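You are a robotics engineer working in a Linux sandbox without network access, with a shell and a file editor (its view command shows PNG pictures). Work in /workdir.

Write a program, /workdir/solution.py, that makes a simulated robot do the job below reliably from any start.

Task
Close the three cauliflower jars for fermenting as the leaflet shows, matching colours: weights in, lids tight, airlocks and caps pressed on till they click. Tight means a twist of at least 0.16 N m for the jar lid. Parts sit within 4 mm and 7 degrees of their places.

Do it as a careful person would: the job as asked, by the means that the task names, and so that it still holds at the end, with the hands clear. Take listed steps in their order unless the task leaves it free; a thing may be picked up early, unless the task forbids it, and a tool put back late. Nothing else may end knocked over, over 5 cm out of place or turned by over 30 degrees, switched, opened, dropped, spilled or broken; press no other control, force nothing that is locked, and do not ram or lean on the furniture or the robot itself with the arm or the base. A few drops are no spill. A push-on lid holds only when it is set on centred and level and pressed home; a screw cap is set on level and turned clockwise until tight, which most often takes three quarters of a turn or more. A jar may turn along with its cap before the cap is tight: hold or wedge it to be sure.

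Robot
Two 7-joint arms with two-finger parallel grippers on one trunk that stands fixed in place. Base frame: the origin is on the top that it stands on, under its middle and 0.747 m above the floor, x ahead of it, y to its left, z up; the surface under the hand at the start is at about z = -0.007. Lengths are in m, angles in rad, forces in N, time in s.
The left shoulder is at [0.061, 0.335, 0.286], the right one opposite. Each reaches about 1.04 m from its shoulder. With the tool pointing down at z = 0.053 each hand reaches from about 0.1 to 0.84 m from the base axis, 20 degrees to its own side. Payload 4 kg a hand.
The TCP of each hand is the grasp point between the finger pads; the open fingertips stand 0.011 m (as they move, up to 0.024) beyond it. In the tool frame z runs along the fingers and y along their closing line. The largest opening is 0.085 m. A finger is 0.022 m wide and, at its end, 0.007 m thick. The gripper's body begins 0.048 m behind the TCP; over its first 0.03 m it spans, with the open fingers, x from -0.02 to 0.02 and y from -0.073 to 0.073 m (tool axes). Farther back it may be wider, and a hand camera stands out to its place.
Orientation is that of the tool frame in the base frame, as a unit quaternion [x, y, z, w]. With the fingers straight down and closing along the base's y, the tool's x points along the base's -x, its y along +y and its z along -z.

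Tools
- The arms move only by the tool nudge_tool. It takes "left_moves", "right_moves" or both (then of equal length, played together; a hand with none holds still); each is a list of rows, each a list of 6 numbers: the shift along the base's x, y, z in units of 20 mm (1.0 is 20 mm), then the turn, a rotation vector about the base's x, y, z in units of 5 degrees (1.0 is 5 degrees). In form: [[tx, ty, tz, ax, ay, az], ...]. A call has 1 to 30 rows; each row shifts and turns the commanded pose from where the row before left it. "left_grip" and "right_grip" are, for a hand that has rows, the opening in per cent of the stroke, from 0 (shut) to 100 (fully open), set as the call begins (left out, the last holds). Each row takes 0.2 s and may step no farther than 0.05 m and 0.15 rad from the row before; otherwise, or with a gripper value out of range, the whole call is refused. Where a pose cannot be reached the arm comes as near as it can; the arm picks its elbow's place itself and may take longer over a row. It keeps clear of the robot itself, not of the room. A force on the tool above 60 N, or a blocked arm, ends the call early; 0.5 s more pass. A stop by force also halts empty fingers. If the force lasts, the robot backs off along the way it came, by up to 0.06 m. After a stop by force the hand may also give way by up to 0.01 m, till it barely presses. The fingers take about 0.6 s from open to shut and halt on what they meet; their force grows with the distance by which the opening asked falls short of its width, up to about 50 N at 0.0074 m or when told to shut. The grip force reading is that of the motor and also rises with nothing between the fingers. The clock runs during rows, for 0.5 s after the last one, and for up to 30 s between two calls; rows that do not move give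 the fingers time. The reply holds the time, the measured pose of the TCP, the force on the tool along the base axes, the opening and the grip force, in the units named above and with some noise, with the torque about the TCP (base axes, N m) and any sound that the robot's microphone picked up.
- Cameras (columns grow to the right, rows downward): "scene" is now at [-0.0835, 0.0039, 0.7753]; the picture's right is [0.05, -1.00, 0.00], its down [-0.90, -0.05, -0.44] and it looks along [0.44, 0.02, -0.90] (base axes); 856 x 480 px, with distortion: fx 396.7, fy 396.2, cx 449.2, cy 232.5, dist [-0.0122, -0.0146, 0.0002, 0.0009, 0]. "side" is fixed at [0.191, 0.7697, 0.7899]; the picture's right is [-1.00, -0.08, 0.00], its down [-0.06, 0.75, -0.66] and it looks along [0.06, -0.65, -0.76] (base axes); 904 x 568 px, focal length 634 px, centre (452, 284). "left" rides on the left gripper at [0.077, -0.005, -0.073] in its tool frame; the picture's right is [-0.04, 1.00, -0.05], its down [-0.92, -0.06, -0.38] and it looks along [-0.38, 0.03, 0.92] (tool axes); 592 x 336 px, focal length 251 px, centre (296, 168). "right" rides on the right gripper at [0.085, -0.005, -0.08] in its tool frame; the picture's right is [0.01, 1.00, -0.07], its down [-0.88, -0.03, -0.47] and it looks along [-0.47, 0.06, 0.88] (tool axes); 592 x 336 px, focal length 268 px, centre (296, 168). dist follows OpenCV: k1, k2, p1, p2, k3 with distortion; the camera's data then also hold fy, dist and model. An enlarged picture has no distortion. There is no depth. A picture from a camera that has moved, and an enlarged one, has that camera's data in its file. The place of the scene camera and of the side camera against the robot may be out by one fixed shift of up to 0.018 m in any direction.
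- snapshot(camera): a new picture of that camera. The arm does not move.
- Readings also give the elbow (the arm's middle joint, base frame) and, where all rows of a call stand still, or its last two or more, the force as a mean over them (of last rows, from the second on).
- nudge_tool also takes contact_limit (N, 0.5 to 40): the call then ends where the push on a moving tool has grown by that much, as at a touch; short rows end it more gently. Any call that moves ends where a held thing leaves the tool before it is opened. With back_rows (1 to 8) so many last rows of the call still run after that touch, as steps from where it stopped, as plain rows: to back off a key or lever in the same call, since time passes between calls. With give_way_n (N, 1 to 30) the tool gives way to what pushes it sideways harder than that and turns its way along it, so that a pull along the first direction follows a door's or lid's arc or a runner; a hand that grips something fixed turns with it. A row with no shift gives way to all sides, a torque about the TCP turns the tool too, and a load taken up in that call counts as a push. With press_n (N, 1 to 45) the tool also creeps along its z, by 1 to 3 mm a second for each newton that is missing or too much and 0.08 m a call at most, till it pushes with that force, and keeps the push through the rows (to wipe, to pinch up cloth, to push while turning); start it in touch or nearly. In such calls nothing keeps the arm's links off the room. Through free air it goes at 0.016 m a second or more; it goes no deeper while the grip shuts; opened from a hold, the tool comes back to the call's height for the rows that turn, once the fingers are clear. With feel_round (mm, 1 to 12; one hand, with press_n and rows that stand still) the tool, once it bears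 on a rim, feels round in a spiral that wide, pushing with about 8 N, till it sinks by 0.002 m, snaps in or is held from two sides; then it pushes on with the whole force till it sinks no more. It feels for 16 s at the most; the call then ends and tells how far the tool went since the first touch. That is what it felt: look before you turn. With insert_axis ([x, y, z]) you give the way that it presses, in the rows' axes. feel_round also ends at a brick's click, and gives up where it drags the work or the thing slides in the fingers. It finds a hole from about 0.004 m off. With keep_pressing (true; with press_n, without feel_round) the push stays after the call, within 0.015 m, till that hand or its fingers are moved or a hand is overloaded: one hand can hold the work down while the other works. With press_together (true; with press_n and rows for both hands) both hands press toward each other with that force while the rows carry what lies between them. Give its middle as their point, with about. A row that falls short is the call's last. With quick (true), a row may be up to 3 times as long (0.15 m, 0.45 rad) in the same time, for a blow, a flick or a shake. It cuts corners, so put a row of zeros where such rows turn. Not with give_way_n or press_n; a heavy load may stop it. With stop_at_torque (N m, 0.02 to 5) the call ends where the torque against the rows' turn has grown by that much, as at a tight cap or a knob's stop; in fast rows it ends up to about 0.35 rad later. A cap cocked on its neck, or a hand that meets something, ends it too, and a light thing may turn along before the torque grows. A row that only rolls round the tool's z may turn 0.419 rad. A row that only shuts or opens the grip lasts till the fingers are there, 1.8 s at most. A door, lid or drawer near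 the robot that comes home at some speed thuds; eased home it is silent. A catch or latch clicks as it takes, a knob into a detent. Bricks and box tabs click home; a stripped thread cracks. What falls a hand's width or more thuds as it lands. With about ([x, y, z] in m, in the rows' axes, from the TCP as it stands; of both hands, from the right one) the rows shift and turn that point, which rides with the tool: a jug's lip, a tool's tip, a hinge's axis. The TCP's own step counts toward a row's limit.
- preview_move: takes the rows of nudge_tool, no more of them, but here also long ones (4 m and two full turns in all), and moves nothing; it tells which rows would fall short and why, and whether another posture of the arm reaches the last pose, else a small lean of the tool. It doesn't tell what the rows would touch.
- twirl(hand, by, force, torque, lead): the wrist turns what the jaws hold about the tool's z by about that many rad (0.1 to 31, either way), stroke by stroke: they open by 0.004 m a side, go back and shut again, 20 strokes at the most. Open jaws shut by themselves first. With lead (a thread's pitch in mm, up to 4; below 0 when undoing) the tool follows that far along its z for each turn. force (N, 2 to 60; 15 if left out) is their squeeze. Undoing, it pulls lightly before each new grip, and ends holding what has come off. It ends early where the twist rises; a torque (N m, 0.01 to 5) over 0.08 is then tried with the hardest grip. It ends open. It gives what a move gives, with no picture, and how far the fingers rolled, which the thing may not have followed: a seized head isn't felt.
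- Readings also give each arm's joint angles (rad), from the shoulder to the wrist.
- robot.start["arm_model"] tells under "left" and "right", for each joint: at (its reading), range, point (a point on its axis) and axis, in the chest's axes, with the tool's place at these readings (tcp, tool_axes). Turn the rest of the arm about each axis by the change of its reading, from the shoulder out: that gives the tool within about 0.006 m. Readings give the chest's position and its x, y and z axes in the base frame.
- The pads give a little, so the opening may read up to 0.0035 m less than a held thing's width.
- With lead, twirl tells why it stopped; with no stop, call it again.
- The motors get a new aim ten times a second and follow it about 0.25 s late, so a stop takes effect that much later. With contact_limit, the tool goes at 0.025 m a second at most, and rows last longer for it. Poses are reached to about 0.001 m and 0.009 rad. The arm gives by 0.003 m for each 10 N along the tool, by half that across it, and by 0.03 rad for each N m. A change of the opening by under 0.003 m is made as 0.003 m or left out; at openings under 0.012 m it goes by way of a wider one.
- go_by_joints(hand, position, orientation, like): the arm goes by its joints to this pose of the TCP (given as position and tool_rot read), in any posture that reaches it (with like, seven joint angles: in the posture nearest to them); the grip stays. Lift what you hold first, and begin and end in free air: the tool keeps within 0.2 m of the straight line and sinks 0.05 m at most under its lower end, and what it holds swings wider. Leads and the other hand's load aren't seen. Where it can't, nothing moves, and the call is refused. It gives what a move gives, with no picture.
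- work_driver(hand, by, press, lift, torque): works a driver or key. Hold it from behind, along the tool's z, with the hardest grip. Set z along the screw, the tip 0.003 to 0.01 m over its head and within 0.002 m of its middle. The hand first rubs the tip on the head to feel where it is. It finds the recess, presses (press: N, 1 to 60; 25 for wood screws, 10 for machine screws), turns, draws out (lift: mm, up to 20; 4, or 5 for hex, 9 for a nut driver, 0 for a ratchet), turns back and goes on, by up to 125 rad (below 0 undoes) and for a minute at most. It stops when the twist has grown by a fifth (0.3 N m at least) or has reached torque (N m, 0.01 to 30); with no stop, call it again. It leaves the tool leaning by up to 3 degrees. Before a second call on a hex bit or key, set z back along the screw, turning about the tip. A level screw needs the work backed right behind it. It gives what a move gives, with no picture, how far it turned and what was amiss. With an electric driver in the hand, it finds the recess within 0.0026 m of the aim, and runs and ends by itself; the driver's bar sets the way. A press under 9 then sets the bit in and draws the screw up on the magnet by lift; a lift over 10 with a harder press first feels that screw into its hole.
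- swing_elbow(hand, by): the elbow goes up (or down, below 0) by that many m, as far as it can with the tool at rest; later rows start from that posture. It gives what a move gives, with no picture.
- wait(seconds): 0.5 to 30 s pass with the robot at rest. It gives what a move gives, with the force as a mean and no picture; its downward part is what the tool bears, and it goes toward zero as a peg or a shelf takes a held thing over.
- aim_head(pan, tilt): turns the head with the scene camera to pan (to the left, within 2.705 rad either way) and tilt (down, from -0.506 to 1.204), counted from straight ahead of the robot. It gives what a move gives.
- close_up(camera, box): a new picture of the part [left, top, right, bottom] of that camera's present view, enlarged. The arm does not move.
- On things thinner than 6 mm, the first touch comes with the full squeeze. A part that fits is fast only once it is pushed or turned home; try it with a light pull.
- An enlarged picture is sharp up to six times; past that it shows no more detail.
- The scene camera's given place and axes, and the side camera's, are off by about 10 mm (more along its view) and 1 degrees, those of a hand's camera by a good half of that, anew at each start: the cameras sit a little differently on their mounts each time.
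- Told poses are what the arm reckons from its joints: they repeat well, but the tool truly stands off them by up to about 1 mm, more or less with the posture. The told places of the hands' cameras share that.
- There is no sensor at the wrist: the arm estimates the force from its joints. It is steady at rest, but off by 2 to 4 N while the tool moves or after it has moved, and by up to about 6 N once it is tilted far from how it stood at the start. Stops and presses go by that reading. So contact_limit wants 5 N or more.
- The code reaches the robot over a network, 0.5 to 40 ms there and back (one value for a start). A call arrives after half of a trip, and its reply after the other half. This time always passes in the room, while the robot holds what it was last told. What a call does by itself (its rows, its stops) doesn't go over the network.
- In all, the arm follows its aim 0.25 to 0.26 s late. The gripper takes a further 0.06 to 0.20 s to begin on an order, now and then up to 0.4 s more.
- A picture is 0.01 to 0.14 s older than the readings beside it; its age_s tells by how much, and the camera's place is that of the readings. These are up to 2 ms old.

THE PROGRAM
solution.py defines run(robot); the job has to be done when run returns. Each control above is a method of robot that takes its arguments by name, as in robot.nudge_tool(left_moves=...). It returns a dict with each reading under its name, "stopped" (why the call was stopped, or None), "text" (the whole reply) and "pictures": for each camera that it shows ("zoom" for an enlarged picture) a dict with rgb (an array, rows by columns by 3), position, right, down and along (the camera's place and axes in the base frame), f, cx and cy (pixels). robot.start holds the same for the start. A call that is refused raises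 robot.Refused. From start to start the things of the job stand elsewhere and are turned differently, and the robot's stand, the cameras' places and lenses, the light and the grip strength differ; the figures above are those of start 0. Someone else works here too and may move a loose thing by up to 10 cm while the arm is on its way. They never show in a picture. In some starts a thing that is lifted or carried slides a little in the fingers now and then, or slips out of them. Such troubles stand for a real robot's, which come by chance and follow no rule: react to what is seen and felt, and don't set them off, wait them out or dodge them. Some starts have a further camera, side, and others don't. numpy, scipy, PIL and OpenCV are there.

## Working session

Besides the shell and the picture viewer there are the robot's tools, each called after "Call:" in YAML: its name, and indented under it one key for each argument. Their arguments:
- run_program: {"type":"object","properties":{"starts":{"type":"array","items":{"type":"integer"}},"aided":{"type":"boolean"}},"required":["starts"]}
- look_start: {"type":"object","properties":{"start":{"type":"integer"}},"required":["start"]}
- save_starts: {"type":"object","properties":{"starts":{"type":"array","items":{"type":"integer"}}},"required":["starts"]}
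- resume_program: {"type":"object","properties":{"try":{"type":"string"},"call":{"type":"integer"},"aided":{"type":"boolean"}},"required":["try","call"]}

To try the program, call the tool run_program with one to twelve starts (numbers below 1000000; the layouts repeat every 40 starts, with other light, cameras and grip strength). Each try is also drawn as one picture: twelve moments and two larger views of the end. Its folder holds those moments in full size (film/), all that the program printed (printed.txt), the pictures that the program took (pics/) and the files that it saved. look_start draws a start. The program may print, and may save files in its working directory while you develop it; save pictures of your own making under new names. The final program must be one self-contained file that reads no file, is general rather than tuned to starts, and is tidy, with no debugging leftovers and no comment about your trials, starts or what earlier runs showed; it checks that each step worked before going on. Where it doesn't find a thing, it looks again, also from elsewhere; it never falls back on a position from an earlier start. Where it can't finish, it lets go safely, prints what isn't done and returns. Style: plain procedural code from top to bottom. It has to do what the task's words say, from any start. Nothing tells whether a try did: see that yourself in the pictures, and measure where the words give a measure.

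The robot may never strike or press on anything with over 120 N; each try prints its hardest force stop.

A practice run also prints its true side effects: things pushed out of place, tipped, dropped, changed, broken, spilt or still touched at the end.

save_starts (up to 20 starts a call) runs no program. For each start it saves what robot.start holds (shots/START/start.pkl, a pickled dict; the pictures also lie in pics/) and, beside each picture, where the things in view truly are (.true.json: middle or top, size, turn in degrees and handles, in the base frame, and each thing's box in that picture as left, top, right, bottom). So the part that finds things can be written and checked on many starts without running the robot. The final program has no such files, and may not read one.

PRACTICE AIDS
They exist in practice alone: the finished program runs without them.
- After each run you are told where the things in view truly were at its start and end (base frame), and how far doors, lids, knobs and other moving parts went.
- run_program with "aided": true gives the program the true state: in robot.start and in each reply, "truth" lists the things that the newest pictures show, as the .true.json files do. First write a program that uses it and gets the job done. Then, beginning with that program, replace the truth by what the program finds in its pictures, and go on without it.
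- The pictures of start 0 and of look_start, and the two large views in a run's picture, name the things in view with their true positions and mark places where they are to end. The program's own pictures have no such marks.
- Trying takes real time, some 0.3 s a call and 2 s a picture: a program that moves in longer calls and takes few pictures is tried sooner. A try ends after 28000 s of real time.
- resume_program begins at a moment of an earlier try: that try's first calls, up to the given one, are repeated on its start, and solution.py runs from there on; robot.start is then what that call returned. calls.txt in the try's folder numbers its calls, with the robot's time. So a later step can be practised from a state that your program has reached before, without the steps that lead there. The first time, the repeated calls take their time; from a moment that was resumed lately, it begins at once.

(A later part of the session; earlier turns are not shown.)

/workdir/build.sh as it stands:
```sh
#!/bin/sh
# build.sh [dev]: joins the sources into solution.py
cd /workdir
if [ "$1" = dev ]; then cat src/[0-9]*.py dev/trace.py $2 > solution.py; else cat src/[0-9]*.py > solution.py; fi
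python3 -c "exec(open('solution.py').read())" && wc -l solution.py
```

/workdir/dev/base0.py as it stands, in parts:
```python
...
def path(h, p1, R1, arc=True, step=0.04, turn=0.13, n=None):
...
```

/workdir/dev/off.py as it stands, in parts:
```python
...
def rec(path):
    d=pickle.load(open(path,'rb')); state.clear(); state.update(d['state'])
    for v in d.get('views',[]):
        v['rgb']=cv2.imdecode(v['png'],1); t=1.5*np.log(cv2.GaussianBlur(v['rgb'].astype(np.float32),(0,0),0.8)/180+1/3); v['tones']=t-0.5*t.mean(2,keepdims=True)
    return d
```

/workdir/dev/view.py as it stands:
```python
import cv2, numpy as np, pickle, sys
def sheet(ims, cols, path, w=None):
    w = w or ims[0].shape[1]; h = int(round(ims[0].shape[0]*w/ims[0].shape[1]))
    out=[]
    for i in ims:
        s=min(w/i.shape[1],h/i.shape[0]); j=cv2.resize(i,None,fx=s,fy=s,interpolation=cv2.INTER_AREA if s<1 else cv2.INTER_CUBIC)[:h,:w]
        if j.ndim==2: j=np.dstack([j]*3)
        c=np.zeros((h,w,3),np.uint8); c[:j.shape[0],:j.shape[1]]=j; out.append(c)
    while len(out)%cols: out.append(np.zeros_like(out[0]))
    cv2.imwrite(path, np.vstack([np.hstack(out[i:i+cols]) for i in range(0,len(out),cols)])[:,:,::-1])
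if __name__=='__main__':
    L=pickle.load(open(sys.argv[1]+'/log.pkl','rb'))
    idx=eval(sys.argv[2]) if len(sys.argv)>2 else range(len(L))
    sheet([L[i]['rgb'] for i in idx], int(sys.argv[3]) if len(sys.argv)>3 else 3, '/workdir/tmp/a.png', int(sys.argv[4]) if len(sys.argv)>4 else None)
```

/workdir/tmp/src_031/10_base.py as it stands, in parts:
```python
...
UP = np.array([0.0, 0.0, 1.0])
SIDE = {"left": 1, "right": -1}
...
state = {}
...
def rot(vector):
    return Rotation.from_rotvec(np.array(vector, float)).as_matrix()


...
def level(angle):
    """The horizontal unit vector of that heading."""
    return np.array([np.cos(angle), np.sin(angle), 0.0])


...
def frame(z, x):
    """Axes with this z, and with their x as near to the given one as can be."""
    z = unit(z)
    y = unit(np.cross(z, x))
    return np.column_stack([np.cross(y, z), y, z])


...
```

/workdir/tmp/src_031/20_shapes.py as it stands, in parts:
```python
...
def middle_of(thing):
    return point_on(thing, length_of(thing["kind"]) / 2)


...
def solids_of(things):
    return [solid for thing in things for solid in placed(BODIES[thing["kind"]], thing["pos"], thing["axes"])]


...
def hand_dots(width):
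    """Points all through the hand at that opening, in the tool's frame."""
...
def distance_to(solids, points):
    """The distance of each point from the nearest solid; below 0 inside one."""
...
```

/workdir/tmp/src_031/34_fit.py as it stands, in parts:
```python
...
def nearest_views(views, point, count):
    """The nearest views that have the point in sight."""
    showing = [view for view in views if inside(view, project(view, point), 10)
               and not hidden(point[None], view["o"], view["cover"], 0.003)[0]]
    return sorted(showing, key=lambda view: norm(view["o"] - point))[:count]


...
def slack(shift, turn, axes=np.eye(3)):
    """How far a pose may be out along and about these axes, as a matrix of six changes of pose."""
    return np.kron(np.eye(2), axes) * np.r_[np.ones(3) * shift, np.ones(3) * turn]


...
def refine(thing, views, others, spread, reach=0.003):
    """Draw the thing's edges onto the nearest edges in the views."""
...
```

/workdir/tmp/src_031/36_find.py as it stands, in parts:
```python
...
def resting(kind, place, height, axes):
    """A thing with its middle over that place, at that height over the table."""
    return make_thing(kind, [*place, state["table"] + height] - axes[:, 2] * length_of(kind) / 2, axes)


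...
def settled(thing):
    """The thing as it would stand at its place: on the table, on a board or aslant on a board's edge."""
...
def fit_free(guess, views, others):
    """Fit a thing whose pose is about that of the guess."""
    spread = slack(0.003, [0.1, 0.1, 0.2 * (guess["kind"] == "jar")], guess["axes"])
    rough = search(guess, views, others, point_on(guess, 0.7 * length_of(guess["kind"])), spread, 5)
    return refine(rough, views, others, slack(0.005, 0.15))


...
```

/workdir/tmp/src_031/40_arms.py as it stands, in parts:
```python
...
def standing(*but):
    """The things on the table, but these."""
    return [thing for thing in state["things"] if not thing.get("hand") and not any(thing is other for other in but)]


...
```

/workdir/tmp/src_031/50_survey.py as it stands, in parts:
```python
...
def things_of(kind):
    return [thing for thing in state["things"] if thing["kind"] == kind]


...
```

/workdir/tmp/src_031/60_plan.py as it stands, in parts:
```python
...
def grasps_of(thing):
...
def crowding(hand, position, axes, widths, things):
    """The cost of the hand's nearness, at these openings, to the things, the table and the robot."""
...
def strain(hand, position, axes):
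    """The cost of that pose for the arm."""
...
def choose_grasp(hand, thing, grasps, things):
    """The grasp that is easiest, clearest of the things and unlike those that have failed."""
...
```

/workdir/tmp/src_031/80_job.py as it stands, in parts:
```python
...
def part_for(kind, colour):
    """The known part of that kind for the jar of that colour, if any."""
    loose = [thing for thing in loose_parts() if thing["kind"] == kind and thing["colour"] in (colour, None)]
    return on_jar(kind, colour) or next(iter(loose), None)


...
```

View /workdir/tmp/a.png

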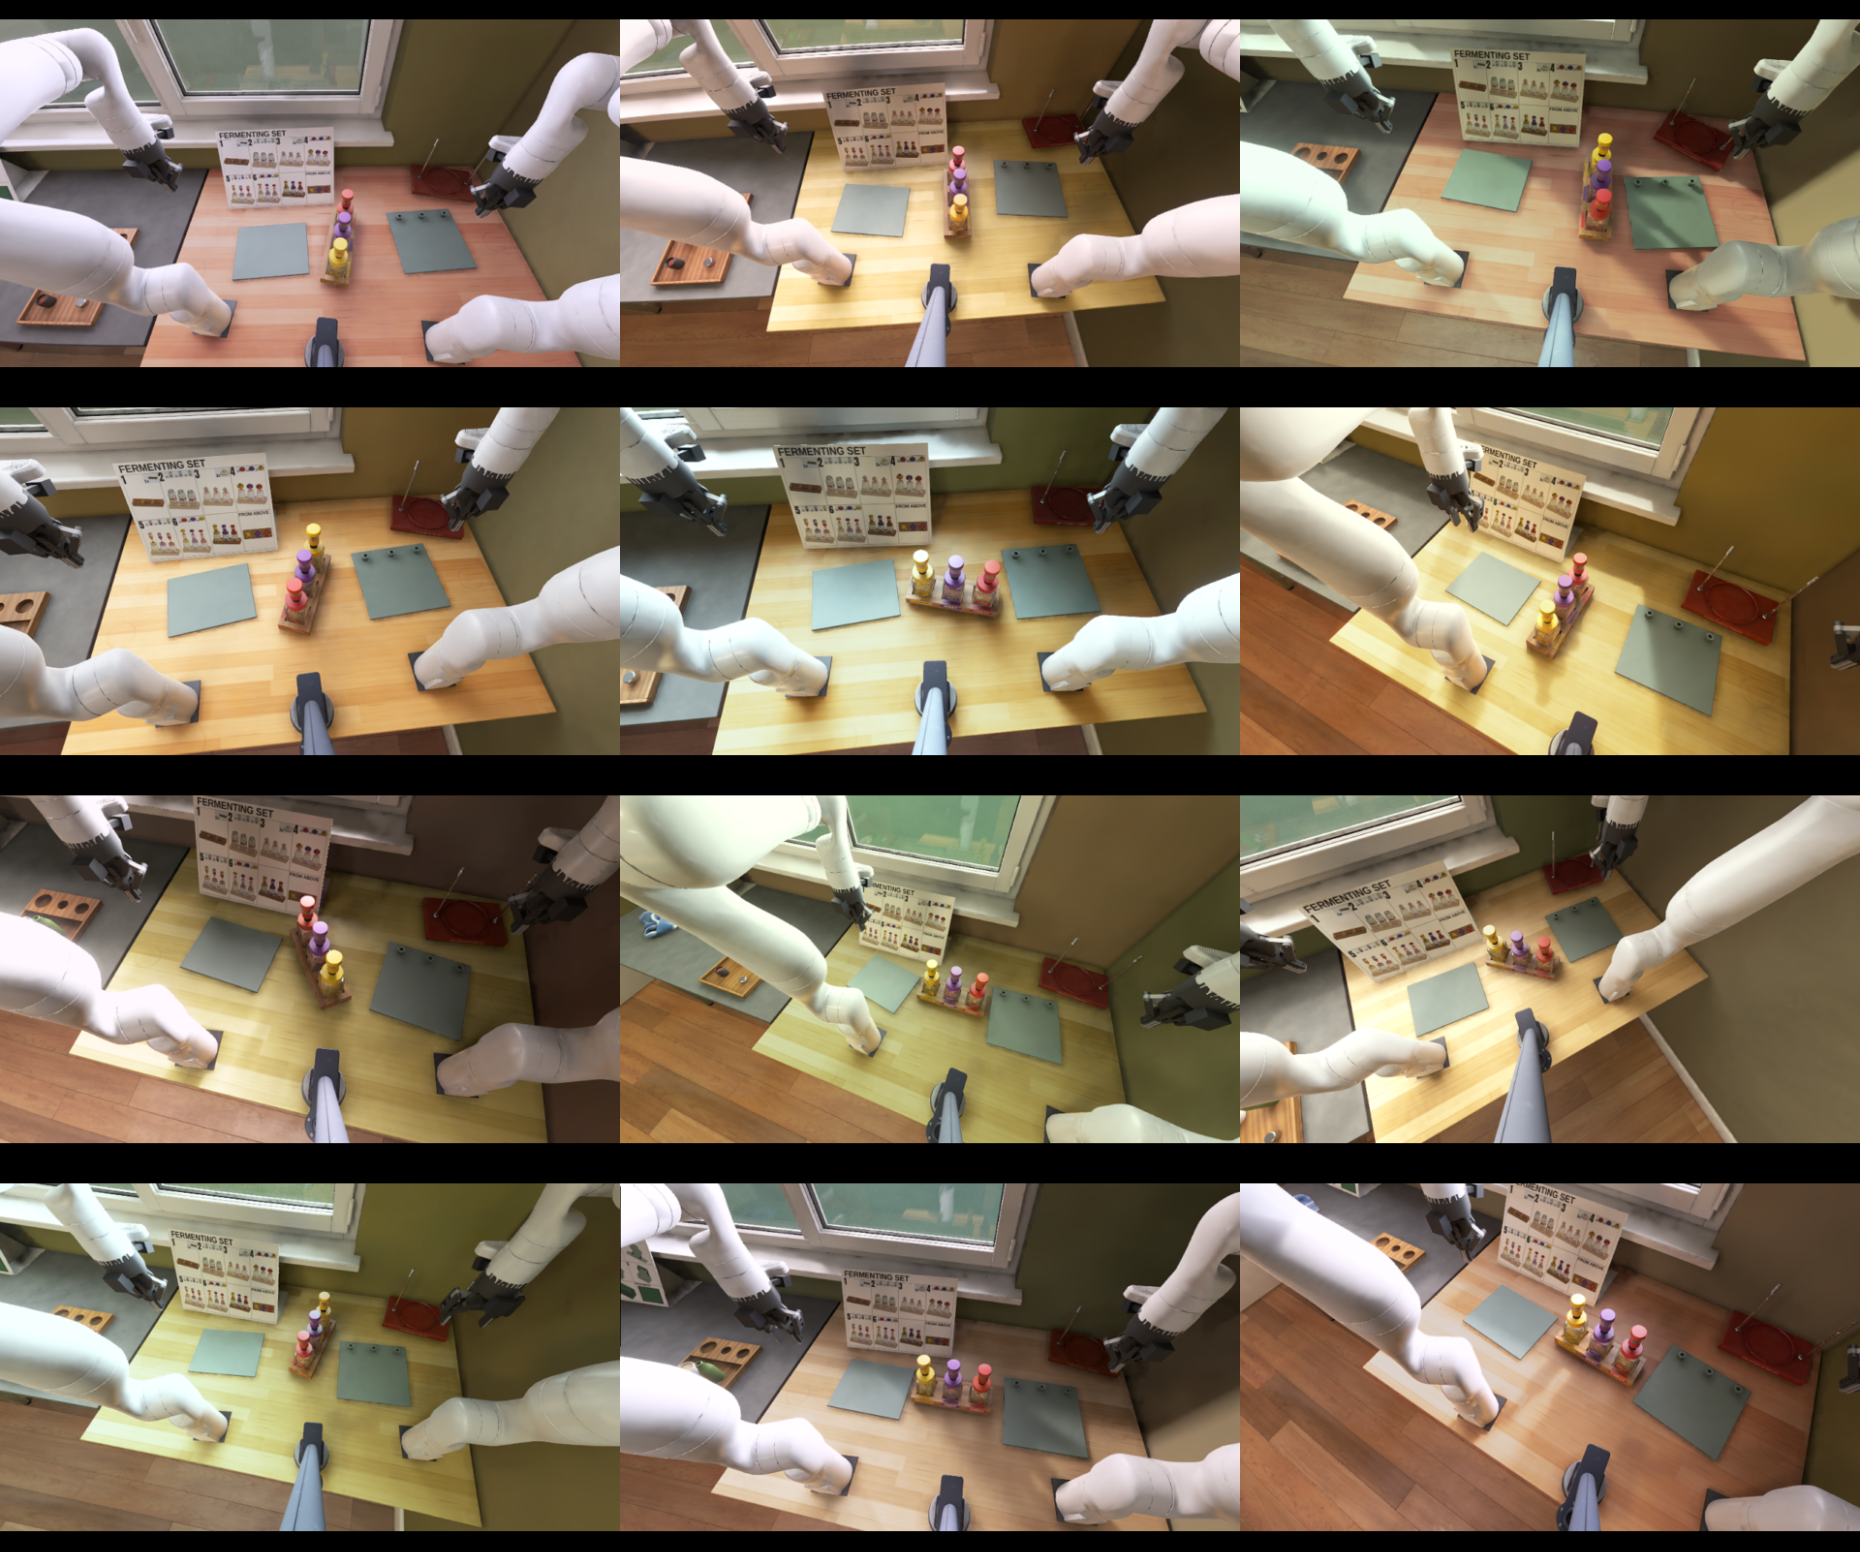

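View /workdir/tmp/b.png

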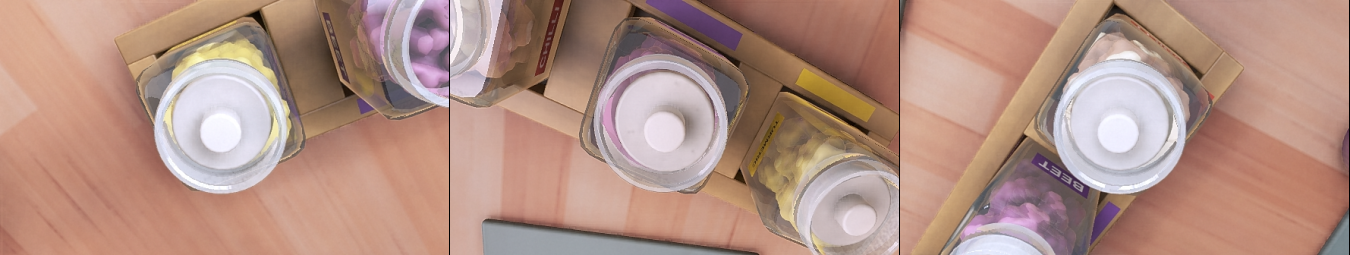

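```bash
cd /workdir && cat > dev/t37.py <<'E'
import sys; sys.path.insert(0,'/workdir/dev')
from off import *
d=rec(sorted(glob.glob('/workdir/runs/029_start126/v*_part.pkl'))[0])
state['now']={h+'_joint angles':[0]*7 for h in SIDE}
print([(t['kind'],t['pos']) for t in state['boards']+things_of('press')])
state['leaflet']=[]
for kind,axes,h in (('cap',np.eye(3),0.0145),('jar',rot(0.4*UP),0.063),('airlock',frame(level(0.7),UP),0.0235)):
    print(kind,' '.join('%3d'%(y*100) for y in np.arange(0.64,-0.6,-0.04)))
    for x in [0.66,0.6,0.54,0.3,0.26,0.22,0.18,0.14,0.1,0.06]:
        row=[]
        for y in np.arange(0.64,-0.6,-0.04):
            t=resting(kind,(x,y),h,axes); hand='left' if y>0 else 'right'
            g=choose_grasp(hand,t,grasps_of(t),[])
            row.append('  .' if g['cost']>=20 else '%2d%s'%(g['cost'],g['way'][0]))
        print('%.2f'%x,*row,flush=True)
E
OMP_NUM_THREADS=1 timeout 550 python3 dev/t37.py; grep -c . runs/030_start30/calls.txt
```

```text
[('large board', array([ 0.3663, -0.357 , -0.0007])), ('small board', array([ 0.2862,  0.249 , -0.0007])), ('press', array([ 0.6245, -0.4597, -0.0007]))]
cap  64  60  55  51  47  43  39  35  31  27  23  19  15  11   7   3   0  -4  -8 -12 -16 -20 -24 -28 -32 -36 -40 -44 -48 -52 -56
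0.66  6t  6t  6t  6t  6t  6t  6t  6t  6t  6t  6t  6t  6t  6t  6t  6t  6t  6t  6t  6t  6t  6t  6t  6t  6t  6t  6t  6t  6t  6t  9t
0.60  1u  1u  1u  1u  1u  1u  2u  2u  2u  2u  1u  1u  1u  1u  1u  1u  1u  1u  1u  1u  1u  1u  1u  2u  2u  2u  2u  1u  1u  2u  2u
0.54  0u  0u  0u  0u  0u  0u  0u  0u  0u  0u  0u  0u  0u  0u  0u  0u  0u  0u  0u  0u  0u  0u  0u  0u  0u  0u  0u  0u  0u  0u  2u
0.30  0u  0u  0u  0u  0u  0u  0u  0u  0u  0u  0u  0u  0u  0u  0u  0u  0u  0u  0u  0u  0u  0u  0u  0u  0u  0u  0u  0u  0u  0u  2u
0.26  0u  0u  0u  0u  0u  0u  0u  0u  0u  0u  0u  0u  0u  0u  0u  0u  0u  0u  0u  0u  0u  0u  0u  0u  0u  0u  0u  0u  0u  1u  2u
0.22  0u  0u  0u  0u  0u  0u  0u  2t  2t  2t  0u  0u  0u  0u  0u  0u  0u  0u  0u  0u  0u  0u  0u  2t  2t  2t  0u  0u  0u  1u  2u
0.18  0u  0u  0u  0u  0u  2t  2t  2t  2t  2t  2t  0u  0u  0u  0u  0u  0u  0u  0u  0u  0u  0u  2t  2t  2t  2t  2t  2t  1u  1u  4u
0.14  0u  0u  0u  0u  2t  2t  2t  2t  2t  2t  2t  2t  0u  0u  0u  0u  0u  0u  0u  0u  0u  2t  2t  2t  2t  2t  2t  2t  2t  2u  5t
0.10  0u  0u  0u  0u  2t  2t  2t   .   .   .  2t  2t  0u  0u  0u  0u  0u  0u  0u  0u  0u  2t  2t   .   .   .  4t  2t  2t  3t  6t
0.06  0u  0u  0u  0u  2t  2t  4t   .   .   .  2t  2t  2t  0u  0u  0u  0u  0u  0u  0u  2t  2t  2t   .   .   .   .  4t  3t  4t  8t
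jar  64  60  55  51  47  43  39  35  31  27  23  19  15  11   7   3   0  -4  -8 -12 -16 -20 -24 -28 -32 -36 -40 -44 -48 -52 -56
0.66  9u  9u  9u  9u  9u  9u  9u  9u  9u  9u  9u  9u  9u  9u  9u  9u  9u  9u  9u  9u  9u  9u  9u  9u  9u  9u  9u  9u  9u 10u 14u
0.60  2u  2u  2u  2u  2u  2u  2u  2u  2u  2u  2u  2u  2u  2u  2u  2u  2u  2u  2u  2u  2u  2u  2u  2u  2u  2u  2u  2u  2u  2u  4u
0.54  0u  0u  0u  0u  0u  0u  0u  0u  0u  0u  0u  0u  0u  0u  0u  0u  0u  0u  0u  0u  0u  0u  0u  0u  0u  0u  0u  0u  0u  1u  3u
0.30  0u  0u  0u  0u  0u  0u  0u  0u  0u  0u  0u  0u  0u  0u  0u  0u  0u  0u  0u  0u  0u  0u  0u  0u  0u  0u  0u  0u  0u  1u  2u
0.26  0u  0u  0u  0u  0u  0u  0u  0u  0u  0u  0u  0u  0u  0u  0u  0u  0u  0u  0u  0u  0u  0u  0u  0u  0u  0u  0u  0u  0u  1u  3u
0.22  0u  0u  0u  0u  0u  0u  0u  0u  1u  1u  0u  0u  0u  0u  0u  0u  0u  0u  0u  0u  0u  0u  0u  0u  1u  1u  0u  0u  0u  1u  3u
0.18  0u  0u  0u  0u  0u  0u  1u  1u  1u  1u  1u  0u  0u  0u  0u  0u  0u  0u  0u  0u  0u  0u  1u  1u  1u  1u  1u  1u  1u  2u  9u
0.14  0u  0u  0u  0u  1u  1u  1u  1u  5u  1u  1u  1u  0u  0u  0u  0u  0u  0u  0u  0u  0u  1u  1u  1u  2u 15u  3u  1u  1u  3u  9u
0.10  0u  0u  0u  0u  1u  1u   .   .   .   .  1u  1u  0u  0u  0u  0u  0u  0u  0u  0u  0u  1u  2u   .   .   .  8u  8t  2u  3u  9u
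0.06  0u  0u  0u  0u  1u  3u   .   .   .   .  1u  1u  0u  0u  0u  0u  0u  0u  0u  0u  0u  1u   .   .   .   .   . 10u 11u 15u  9u
airlock  64  60  55  51  47  43  39  35  31  27  23  19  15  11   7   3   0  -4  -8 -12 -16 -20 -24 -28 -32 -36 -40 -44 -48 -52 -56
0.66  8a  8a  8a  8a  8a  8a  8a  8a  8a  8a  8a  8a  8a  8a  8a  8a  8a  8a  8a  8a  8a  8a  8a  8a  8a  8a  8a  8a  8a  8a  8a
0.60  2a  2a  2a  2a  2a  2a  2a  2a  2a  2a  2a  2a  2a  2a  2a  2a  2a  2a  2a  2a  2a  2a  2a  2a  2a  2a  2a  2a  2a  2a  4a
0.54  1a  0a  0a  0a  0a  0a  0a  0a  0a  0a  0a  0a  0a  0a  0a  0a  1a  1a  0a  0a  0a  0a  0a  0a  0a  0a  0a  0a  1a  1a  3a
0.30  0a  0a  0a  0a  0a  0a  0a  0a  0a  0a  0a  0a  0a  0a  0a  0a  0a  0a  0a  0a  0a  0a  0a  0a  0a  0a  0a  0a  0a  1a  3a
0.26  0a  0a  0a  0a  0a  0a  0a  0a  0a  0a  0a  0a  0a  0a  0a  0a  0a  0a  0a  0a  0a  0a  0a  0a  0a  0a  0a  0a  0a  1a  4a
0.22  0a  0a  0a  0a  0a  0a  1a  1a  1a  1a  0a  0a  0a  0a  0a  0a  0a  0a  0a  0a  0a  0a  1a  1a  1a  1a  0a  1a  1a  1a  4a
0.18  0a  0a  0a  0a  0a  1a  4t  4t  5t  4t  2a  0a  0a  0a  0a  0a  0a  0a  0a  0a  0a  1a  2a  2a  1a  1a  2a  1a  1a  3a  4a
0.14  0a  0a  0a  0a  1a  2a  5t  5t  5a  3a  1a  1a  0a  0a  0a  0a  0a  0a  0a  0a  1a  1a  2a  5t  5t  5a  2a  3a  1a  3a  7a
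0.10  0a  0a  0a  0a  1a  2a  5t  6t   .   .  2a  1a  0a  0a  0a  0a  0a  0a  0a  0a  1a  2a  2a  6t 12t   .   .  3a  5a  3a  8t
0.06  0a  0a  0a  1a  1a  5t  6t   .   .   .  2a  1a  1a  0a  0a  0a  0a  0a  0a  0a  1a  5t  5t 19t   .   .   .  7a  5a  8t  8t
495
```

```bash
cd /workdir && ./build.sh dev
```

```text
1832 solution.py
```

Call:
run_program:
  starts: [30,70]
  aided: true

```text
start 30: the program ran to its end; ended at 980 s after 511 calls; force stops 0; side effects: none; picture: runs/032_start30/film.png
truly, at the start (base frame, m): jar holder middle [0.319, -0.078, 0.011], turned 179.0 degrees; turmeric cauliflower jar middle [0.438, 0.279, 0.056], turned -160.0 degrees; pickle weight middle [0.283, 0.379, 0.011], turned -25.0 degrees; beet cauliflower jar middle [0.399, 0.185, 0.056], turned -158.0 degrees; pickle weight middle [0.209, -0.316, 0.011], turned -158.0 degrees; chilli cauliflower jar middle [0.442, 0.394, 0.056], turned 109.0 degrees; pickle weight middle [0.357, 0.388, 0.011], turned -123.0 degrees; jar lid middle [0.316, -0.41, 0.017], turned -150.0 degrees; airlock middle [0.344, -0.309, 0.017], turned -171.0 degrees; airlock cap middle [0.202, -0.26, 0.007], turned 145.0 degrees; jar lid middle [0.304, -0.21, 0.017], turned -84.0 degrees; airlock middle [0.456, -0.272, 0.009], turned -9.0 degrees; airlock cap middle [0.222, -0.421, 0.007], turned -141.0 degrees; jar lid middle [0.3, -0.318, 0.017], turned 116.0 degrees; airlock middle [0.493, -0.327, 0.009], turned -141.0 degrees; airlock cap middle [0.33, 0.234, 0.007], turned -77.0 degrees
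truly, at the end (base frame, m): jar holder middle [0.32, -0.078, 0.011], turned 179.0 degrees; turmeric cauliflower jar middle [0.407, -0.079, 0.062], turned 179.0 degrees; pickle weight middle [0.32, -0.078, 0.106], turned -96.0 degrees; beet cauliflower jar middle [0.32, -0.078, 0.062], turned 178.0 degrees; pickle weight middle [0.23, -0.077, 0.106], turned -139.0 degrees; chilli cauliflower jar middle [0.231, -0.078, 0.062], turned 89.0 degrees; pickle weight middle [0.407, -0.079, 0.106], turned 170.0 degrees; jar lid middle [0.407, -0.079, 0.118], turned 74.0 degrees; airlock middle [0.407, -0.079, 0.155], turned -58.0 degrees; airlock cap middle [0.407, -0.079, 0.187], turned 123.0 degrees; jar lid middle [0.32, -0.078, 0.118], turned 116.0 degrees; airlock middle [0.32, -0.078, 0.155], turned -6.0 degrees; airlock cap middle [0.32, -0.078, 0.187], turned -74.0 degrees; jar lid middle [0.231, -0.078, 0.118], turned 2.0 degrees; airlock middle [0.231, -0.078, 0.155], turned 80.0 degrees; airlock cap middle [0.231, -0.078, 0.187], turned -122.0 degrees
purple cap: there is no room for the fingers.
The yellow jar is closed.
The purple jar is closed.
The red jar is closed.

start 70: the program ran to its end; ended at 979 s after 512 calls; force stops 0; side effects: none; picture: runs/032_start70/film.png
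truly, at the start (base frame, m): jar holder middle [0.319, -0.078, 0.011], turned 179.0 degrees; turmeric cauliflower jar middle [0.438, 0.279, 0.056], turned -160.0 degrees; pickle weight middle [0.283, 0.379, 0.011], turned -25.0 degrees; beet cauliflower jar middle [0.399, 0.185, 0.056], turned -158.0 degrees; pickle weight middle [0.209, -0.316, 0.011], turned -158.0 degrees; chilli cauliflower jar middle [0.442, 0.394, 0.056], turned 109.0 degrees; pickle weight middle [0.357, 0.388, 0.011], turned -123.0 degrees; jar lid middle [0.316, -0.41, 0.017], turned -150.0 degrees; airlock middle [0.344, -0.309, 0.017], turned -171.0 degrees; airlock cap middle [0.202, -0.26, 0.007], turned 145.0 degrees; jar lid middle [0.304, -0.21, 0.017], turned -84.0 degrees; airlock middle [0.456, -0.272, 0.009], turned -9.0 degrees; airlock cap middle [0.222, -0.421, 0.007], turned -141.0 degrees; jar lid middle [0.3, -0.318, 0.017], turned 116.0 degrees; airlock middle [0.493, -0.327, 0.009], turned -141.0 degrees; airlock cap middle [0.33, 0.234, 0.007], turned -77.0 degrees
truly, at the end (base frame, m): jar holder middle [0.32, -0.079, 0.011], turned 179.0 degrees; turmeric cauliflower jar middle [0.408, -0.079, 0.062], turned 178.0 degrees; pickle weight middle [0.408, -0.078, 0.106], turned -96.0 degrees; beet cauliflower jar middle [0.32, -0.078, 0.062], turned 179.0 degrees; pickle weight middle [0.231, -0.077, 0.106], turned -7.0 degrees; chilli cauliflower jar middle [0.231, -0.077, 0.062], turned 88.0 degrees; pickle weight middle [0.32, -0.079, 0.106], turned 171.0 degrees; jar lid middle [0.408, -0.079, 0.118], turned 73.0 degrees; airlock middle [0.408, -0.079, 0.155], turned -58.0 degrees; airlock cap middle [0.408, -0.08, 0.187], turned 125.0 degrees; jar lid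 middle [0.32, -0.078, 0.118], turned 119.0 degrees; airlock middle [0.32, -0.078, 0.155], turned -4.0 degrees; airlock cap middle [0.32, -0.078, 0.187], turned -74.0 degrees; jar lid middle [0.231, -0.077, 0.118], turned -20.0 degrees; airlock middle [0.231, -0.077, 0.155], turned 79.0 degrees; airlock cap middle [0.231, -0.077, 0.187], turned -122.0 degrees
red weight: the weight isn't where it should be.
The yellow jar is closed.
The purple jar is closed.
The red jar is closed.
```

```bash
cd /workdir && ./build.sh && python3 dev/dig.py 032 'again|REFUSED' | cut -c1-170 | grep -v "hold airlock" | head -30; grep "grasp cap" runs/032_start30/out.txt
```

```text
1737 solution.py
== 032_start30
  weight red  166 302.8 grasp weight right to move at [ 214. -316. 39.] lean 21 open 0.031 cost 2.1
  cap yellow  383 782.9 grasp cap right to move at [ 206. -256. 30.] lean 21 open 0.054 cost 2.1
  cap purple  424 839.4 TROUBLE cap purple there is no room for the fingers ['fit_part', 'fetch', 'pick', 'close_on']
  cap purple  449 889.8 near cap [ 222. -419. 8.] guess m0.93 m0.70 t0/0 e[-0.1 1.5 0.8]
  cap red  495 959.1 hold cap d [-0. 0.1 -1.4] [ 0.2 -4.2 0.1] m0.94 t4/5 e[-0.7 -0.7 1.7] w 0.0384
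  cap red  511 980.2 END cpu 38
  twirl [9.3, 9.3, 9.3] snap [33, 33, 22, 22, 33, 22]
== 032_start70
  jar purple  104 212.9 hold jar d [ 0.6 -0.1 3.6] [-0. -0.2 0.1] m0.68 t0/0 e[ 1. -0.4 -0.6] w 0.058
  weight purple  159 290.1 hold weight d [-0.5 0. 5.1] [-0.3 1.2 -0.1] m0.77 t1/0 e[ 0.2 -0.1 -1.5] w 0.0144
  weight red  171 303.9 grasp weight right to move at [ 214. -316. 37.] lean 21 open 0.031 cost 2.1
  weight red  188 337.1 check FAILED weight m0.80 t0/0 e[77.7 18.1 -1. ]
  weight red  188 337.1 TROUBLE weight red the weight isn't where it should be ['fit_part', 'fetch', 'pick', 'close_on', 'check']
  weight red  213 385.3 near weight [100. 17. 2.] guess m0.82 m0.77 t0/0 e[-1.7 -1. -1. ]
  airlock yellow  319 670.1 check airlock d [-0. 0.9 0. ] m0.71 t94/90 e[-0.3 2.2 -0.2]
  cap yellow  423 850.5 grasp cap right to move at [ 206. -257. 28.] lean 21 open 0.054 cost 2.1
  cap red  512 979.2 END cpu 40
  twirl [9.3, 9.2, 9.2] snap [33, 22, 33, 22, 33, 33]
check airlock 13 match [0.64 0.71 0.71 0.76] err [0.6 1.1 2.2]
check cap 14 match [0.75 0.78 0.79 0.86] err [0.7 1.3 1.5]
check holder 6 match [0.86 0.89 0.89 0.9 ] err [1.  1.1 1.2]
check jar 24 match [0.57 0.64 0.66 0.72] err [0.9 1.4 1.4]
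check lid 18 match [0.81 0.84 0.84 0.88] err [0.9 1.3 1.3]
check weight 8 match [0.68 0.72 0.75 0.76] err [0.9 1.3 1.7]
hold cap 7 match [0.86 0.87 0.91 0.92] err [0.7 0.9 1. ]
hold jar 6 match [0.61 0.63 0.64 0.66] err [1.  1.1 1.6]
hold lid 6 match [0.81 0.84 0.85 0.85] err [0.7 0.9 1.1]
hold weight 6 match [0.7  0.72 0.74 0.75] err [0.6 0.9 1.2]
 383  782.9    grasp cap right to move at [ 206. -256.   30.] lean 21 open 0.054 cost 2.1
 395  804.5    grasp cap right upright at [ 308. -252.   27.] lean 0 open 0.054 cost 0.0
 449  889.8    grasp cap right upright at [ 225. -419.   29.] lean 14 open 0.054 cost 0.8
 476  934.9    grasp cap left upright at [329. 234.  27.] lean 0 open 0.054 cost 0.0
```

```bash
cd /workdir && cat > dev/t38.py <<'E'
import sys; sys.path.insert(0,'/workdir/dev')
from off import *
d=rec('/workdir/runs/032_start30/v0424_part.pkl')
state['now']={h+'_joint angles':[0]*7 for h in SIDE}
t=part_for('cap','purple'); print(t,state['table'],[(b['kind'],b['pos']) for b in state['boards']+things_of('press')])
R=[]
for g in grasps_of(t):
    s=strain('right',g['pos'],g['axes'])
    if s<100:
        pts=g['pos']+hand_dots(0.038)@g['axes'].T
        R.append((round(g['cost'],2),round(crowding('right',g['pos'],g['axes'],(0.038,0.046),standing(t)),1),round(1000*distance_to(solids_of(state['boards']),pts).min(),1)))
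print(sorted(set(R))[::8])
d=rec(glob.glob('/workdir/runs/032_start30/v*_survey.pkl')[0]); t=part_for('cap','purple'); o=solids_of(standing(t)); V=nearest_views(d['views'],middle_of(t),8)
f=fit_free(t,V,o); print(f['pos'],f['match'])
for s in settled(f): r=refine(s,V,o,slack([0.005,0.005,0],[0,0,0.2])); print(r['pos'],r['match'])
E
python3 dev/t38.py | sed 's/np.float64//g'
```

```text
{'kind': 'cap', 'colour': 'purple', 'pos': array([ 0.2192, -0.423 , -0.0022]), 'axes': array([[ 0.9643, -0.0288,  0.2634],
       [-0.0463,  0.9605,  0.2743],
       [-0.2609, -0.2767,  0.9249]]), 'match': 0.8720317054589666, 'count': 416} -0.006697971987747503 [('large board', array([ 0.3003, -0.3079, -0.0067])), ('small board', array([ 0.3636,  0.2816, -0.0067])), ('press', array([ 0.589 , -0.4256, -0.0067]))]
[((1.24), (20.0), (-4.0)), ((1.48), (20.0), (-3.6)), ((1.72), (20.0), (-3.7)), ((1.96), (20.0), (-3.8)), ((1.96), (21.1), (-3.9)), ((2.2), (20.0), (-3.6)), ((2.2), (22.8), (-3.8)), ((2.44), (31.0), (-3.7)), ((2.68), (21.0), (-3.8)), ((3.84), (20.0), (-3.1)), ((4.16), (20.0), (-3.8)), ((4.43), (20.0), (-3.8)), ((4.6), (20.0), (-3.9)), ((4.83), (20.5), (-3.8)), ((5.36), (20.0), (-3.7))]
[ 0.2186 -0.4239 -0.0022] 0.8491294499549555
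[ 0.2216 -0.4203  0.0013] 0.7889825458608705
```

```bash
cd /workdir && cmp solution.py tmp/final_031.py && echo same
```

```text
same
```

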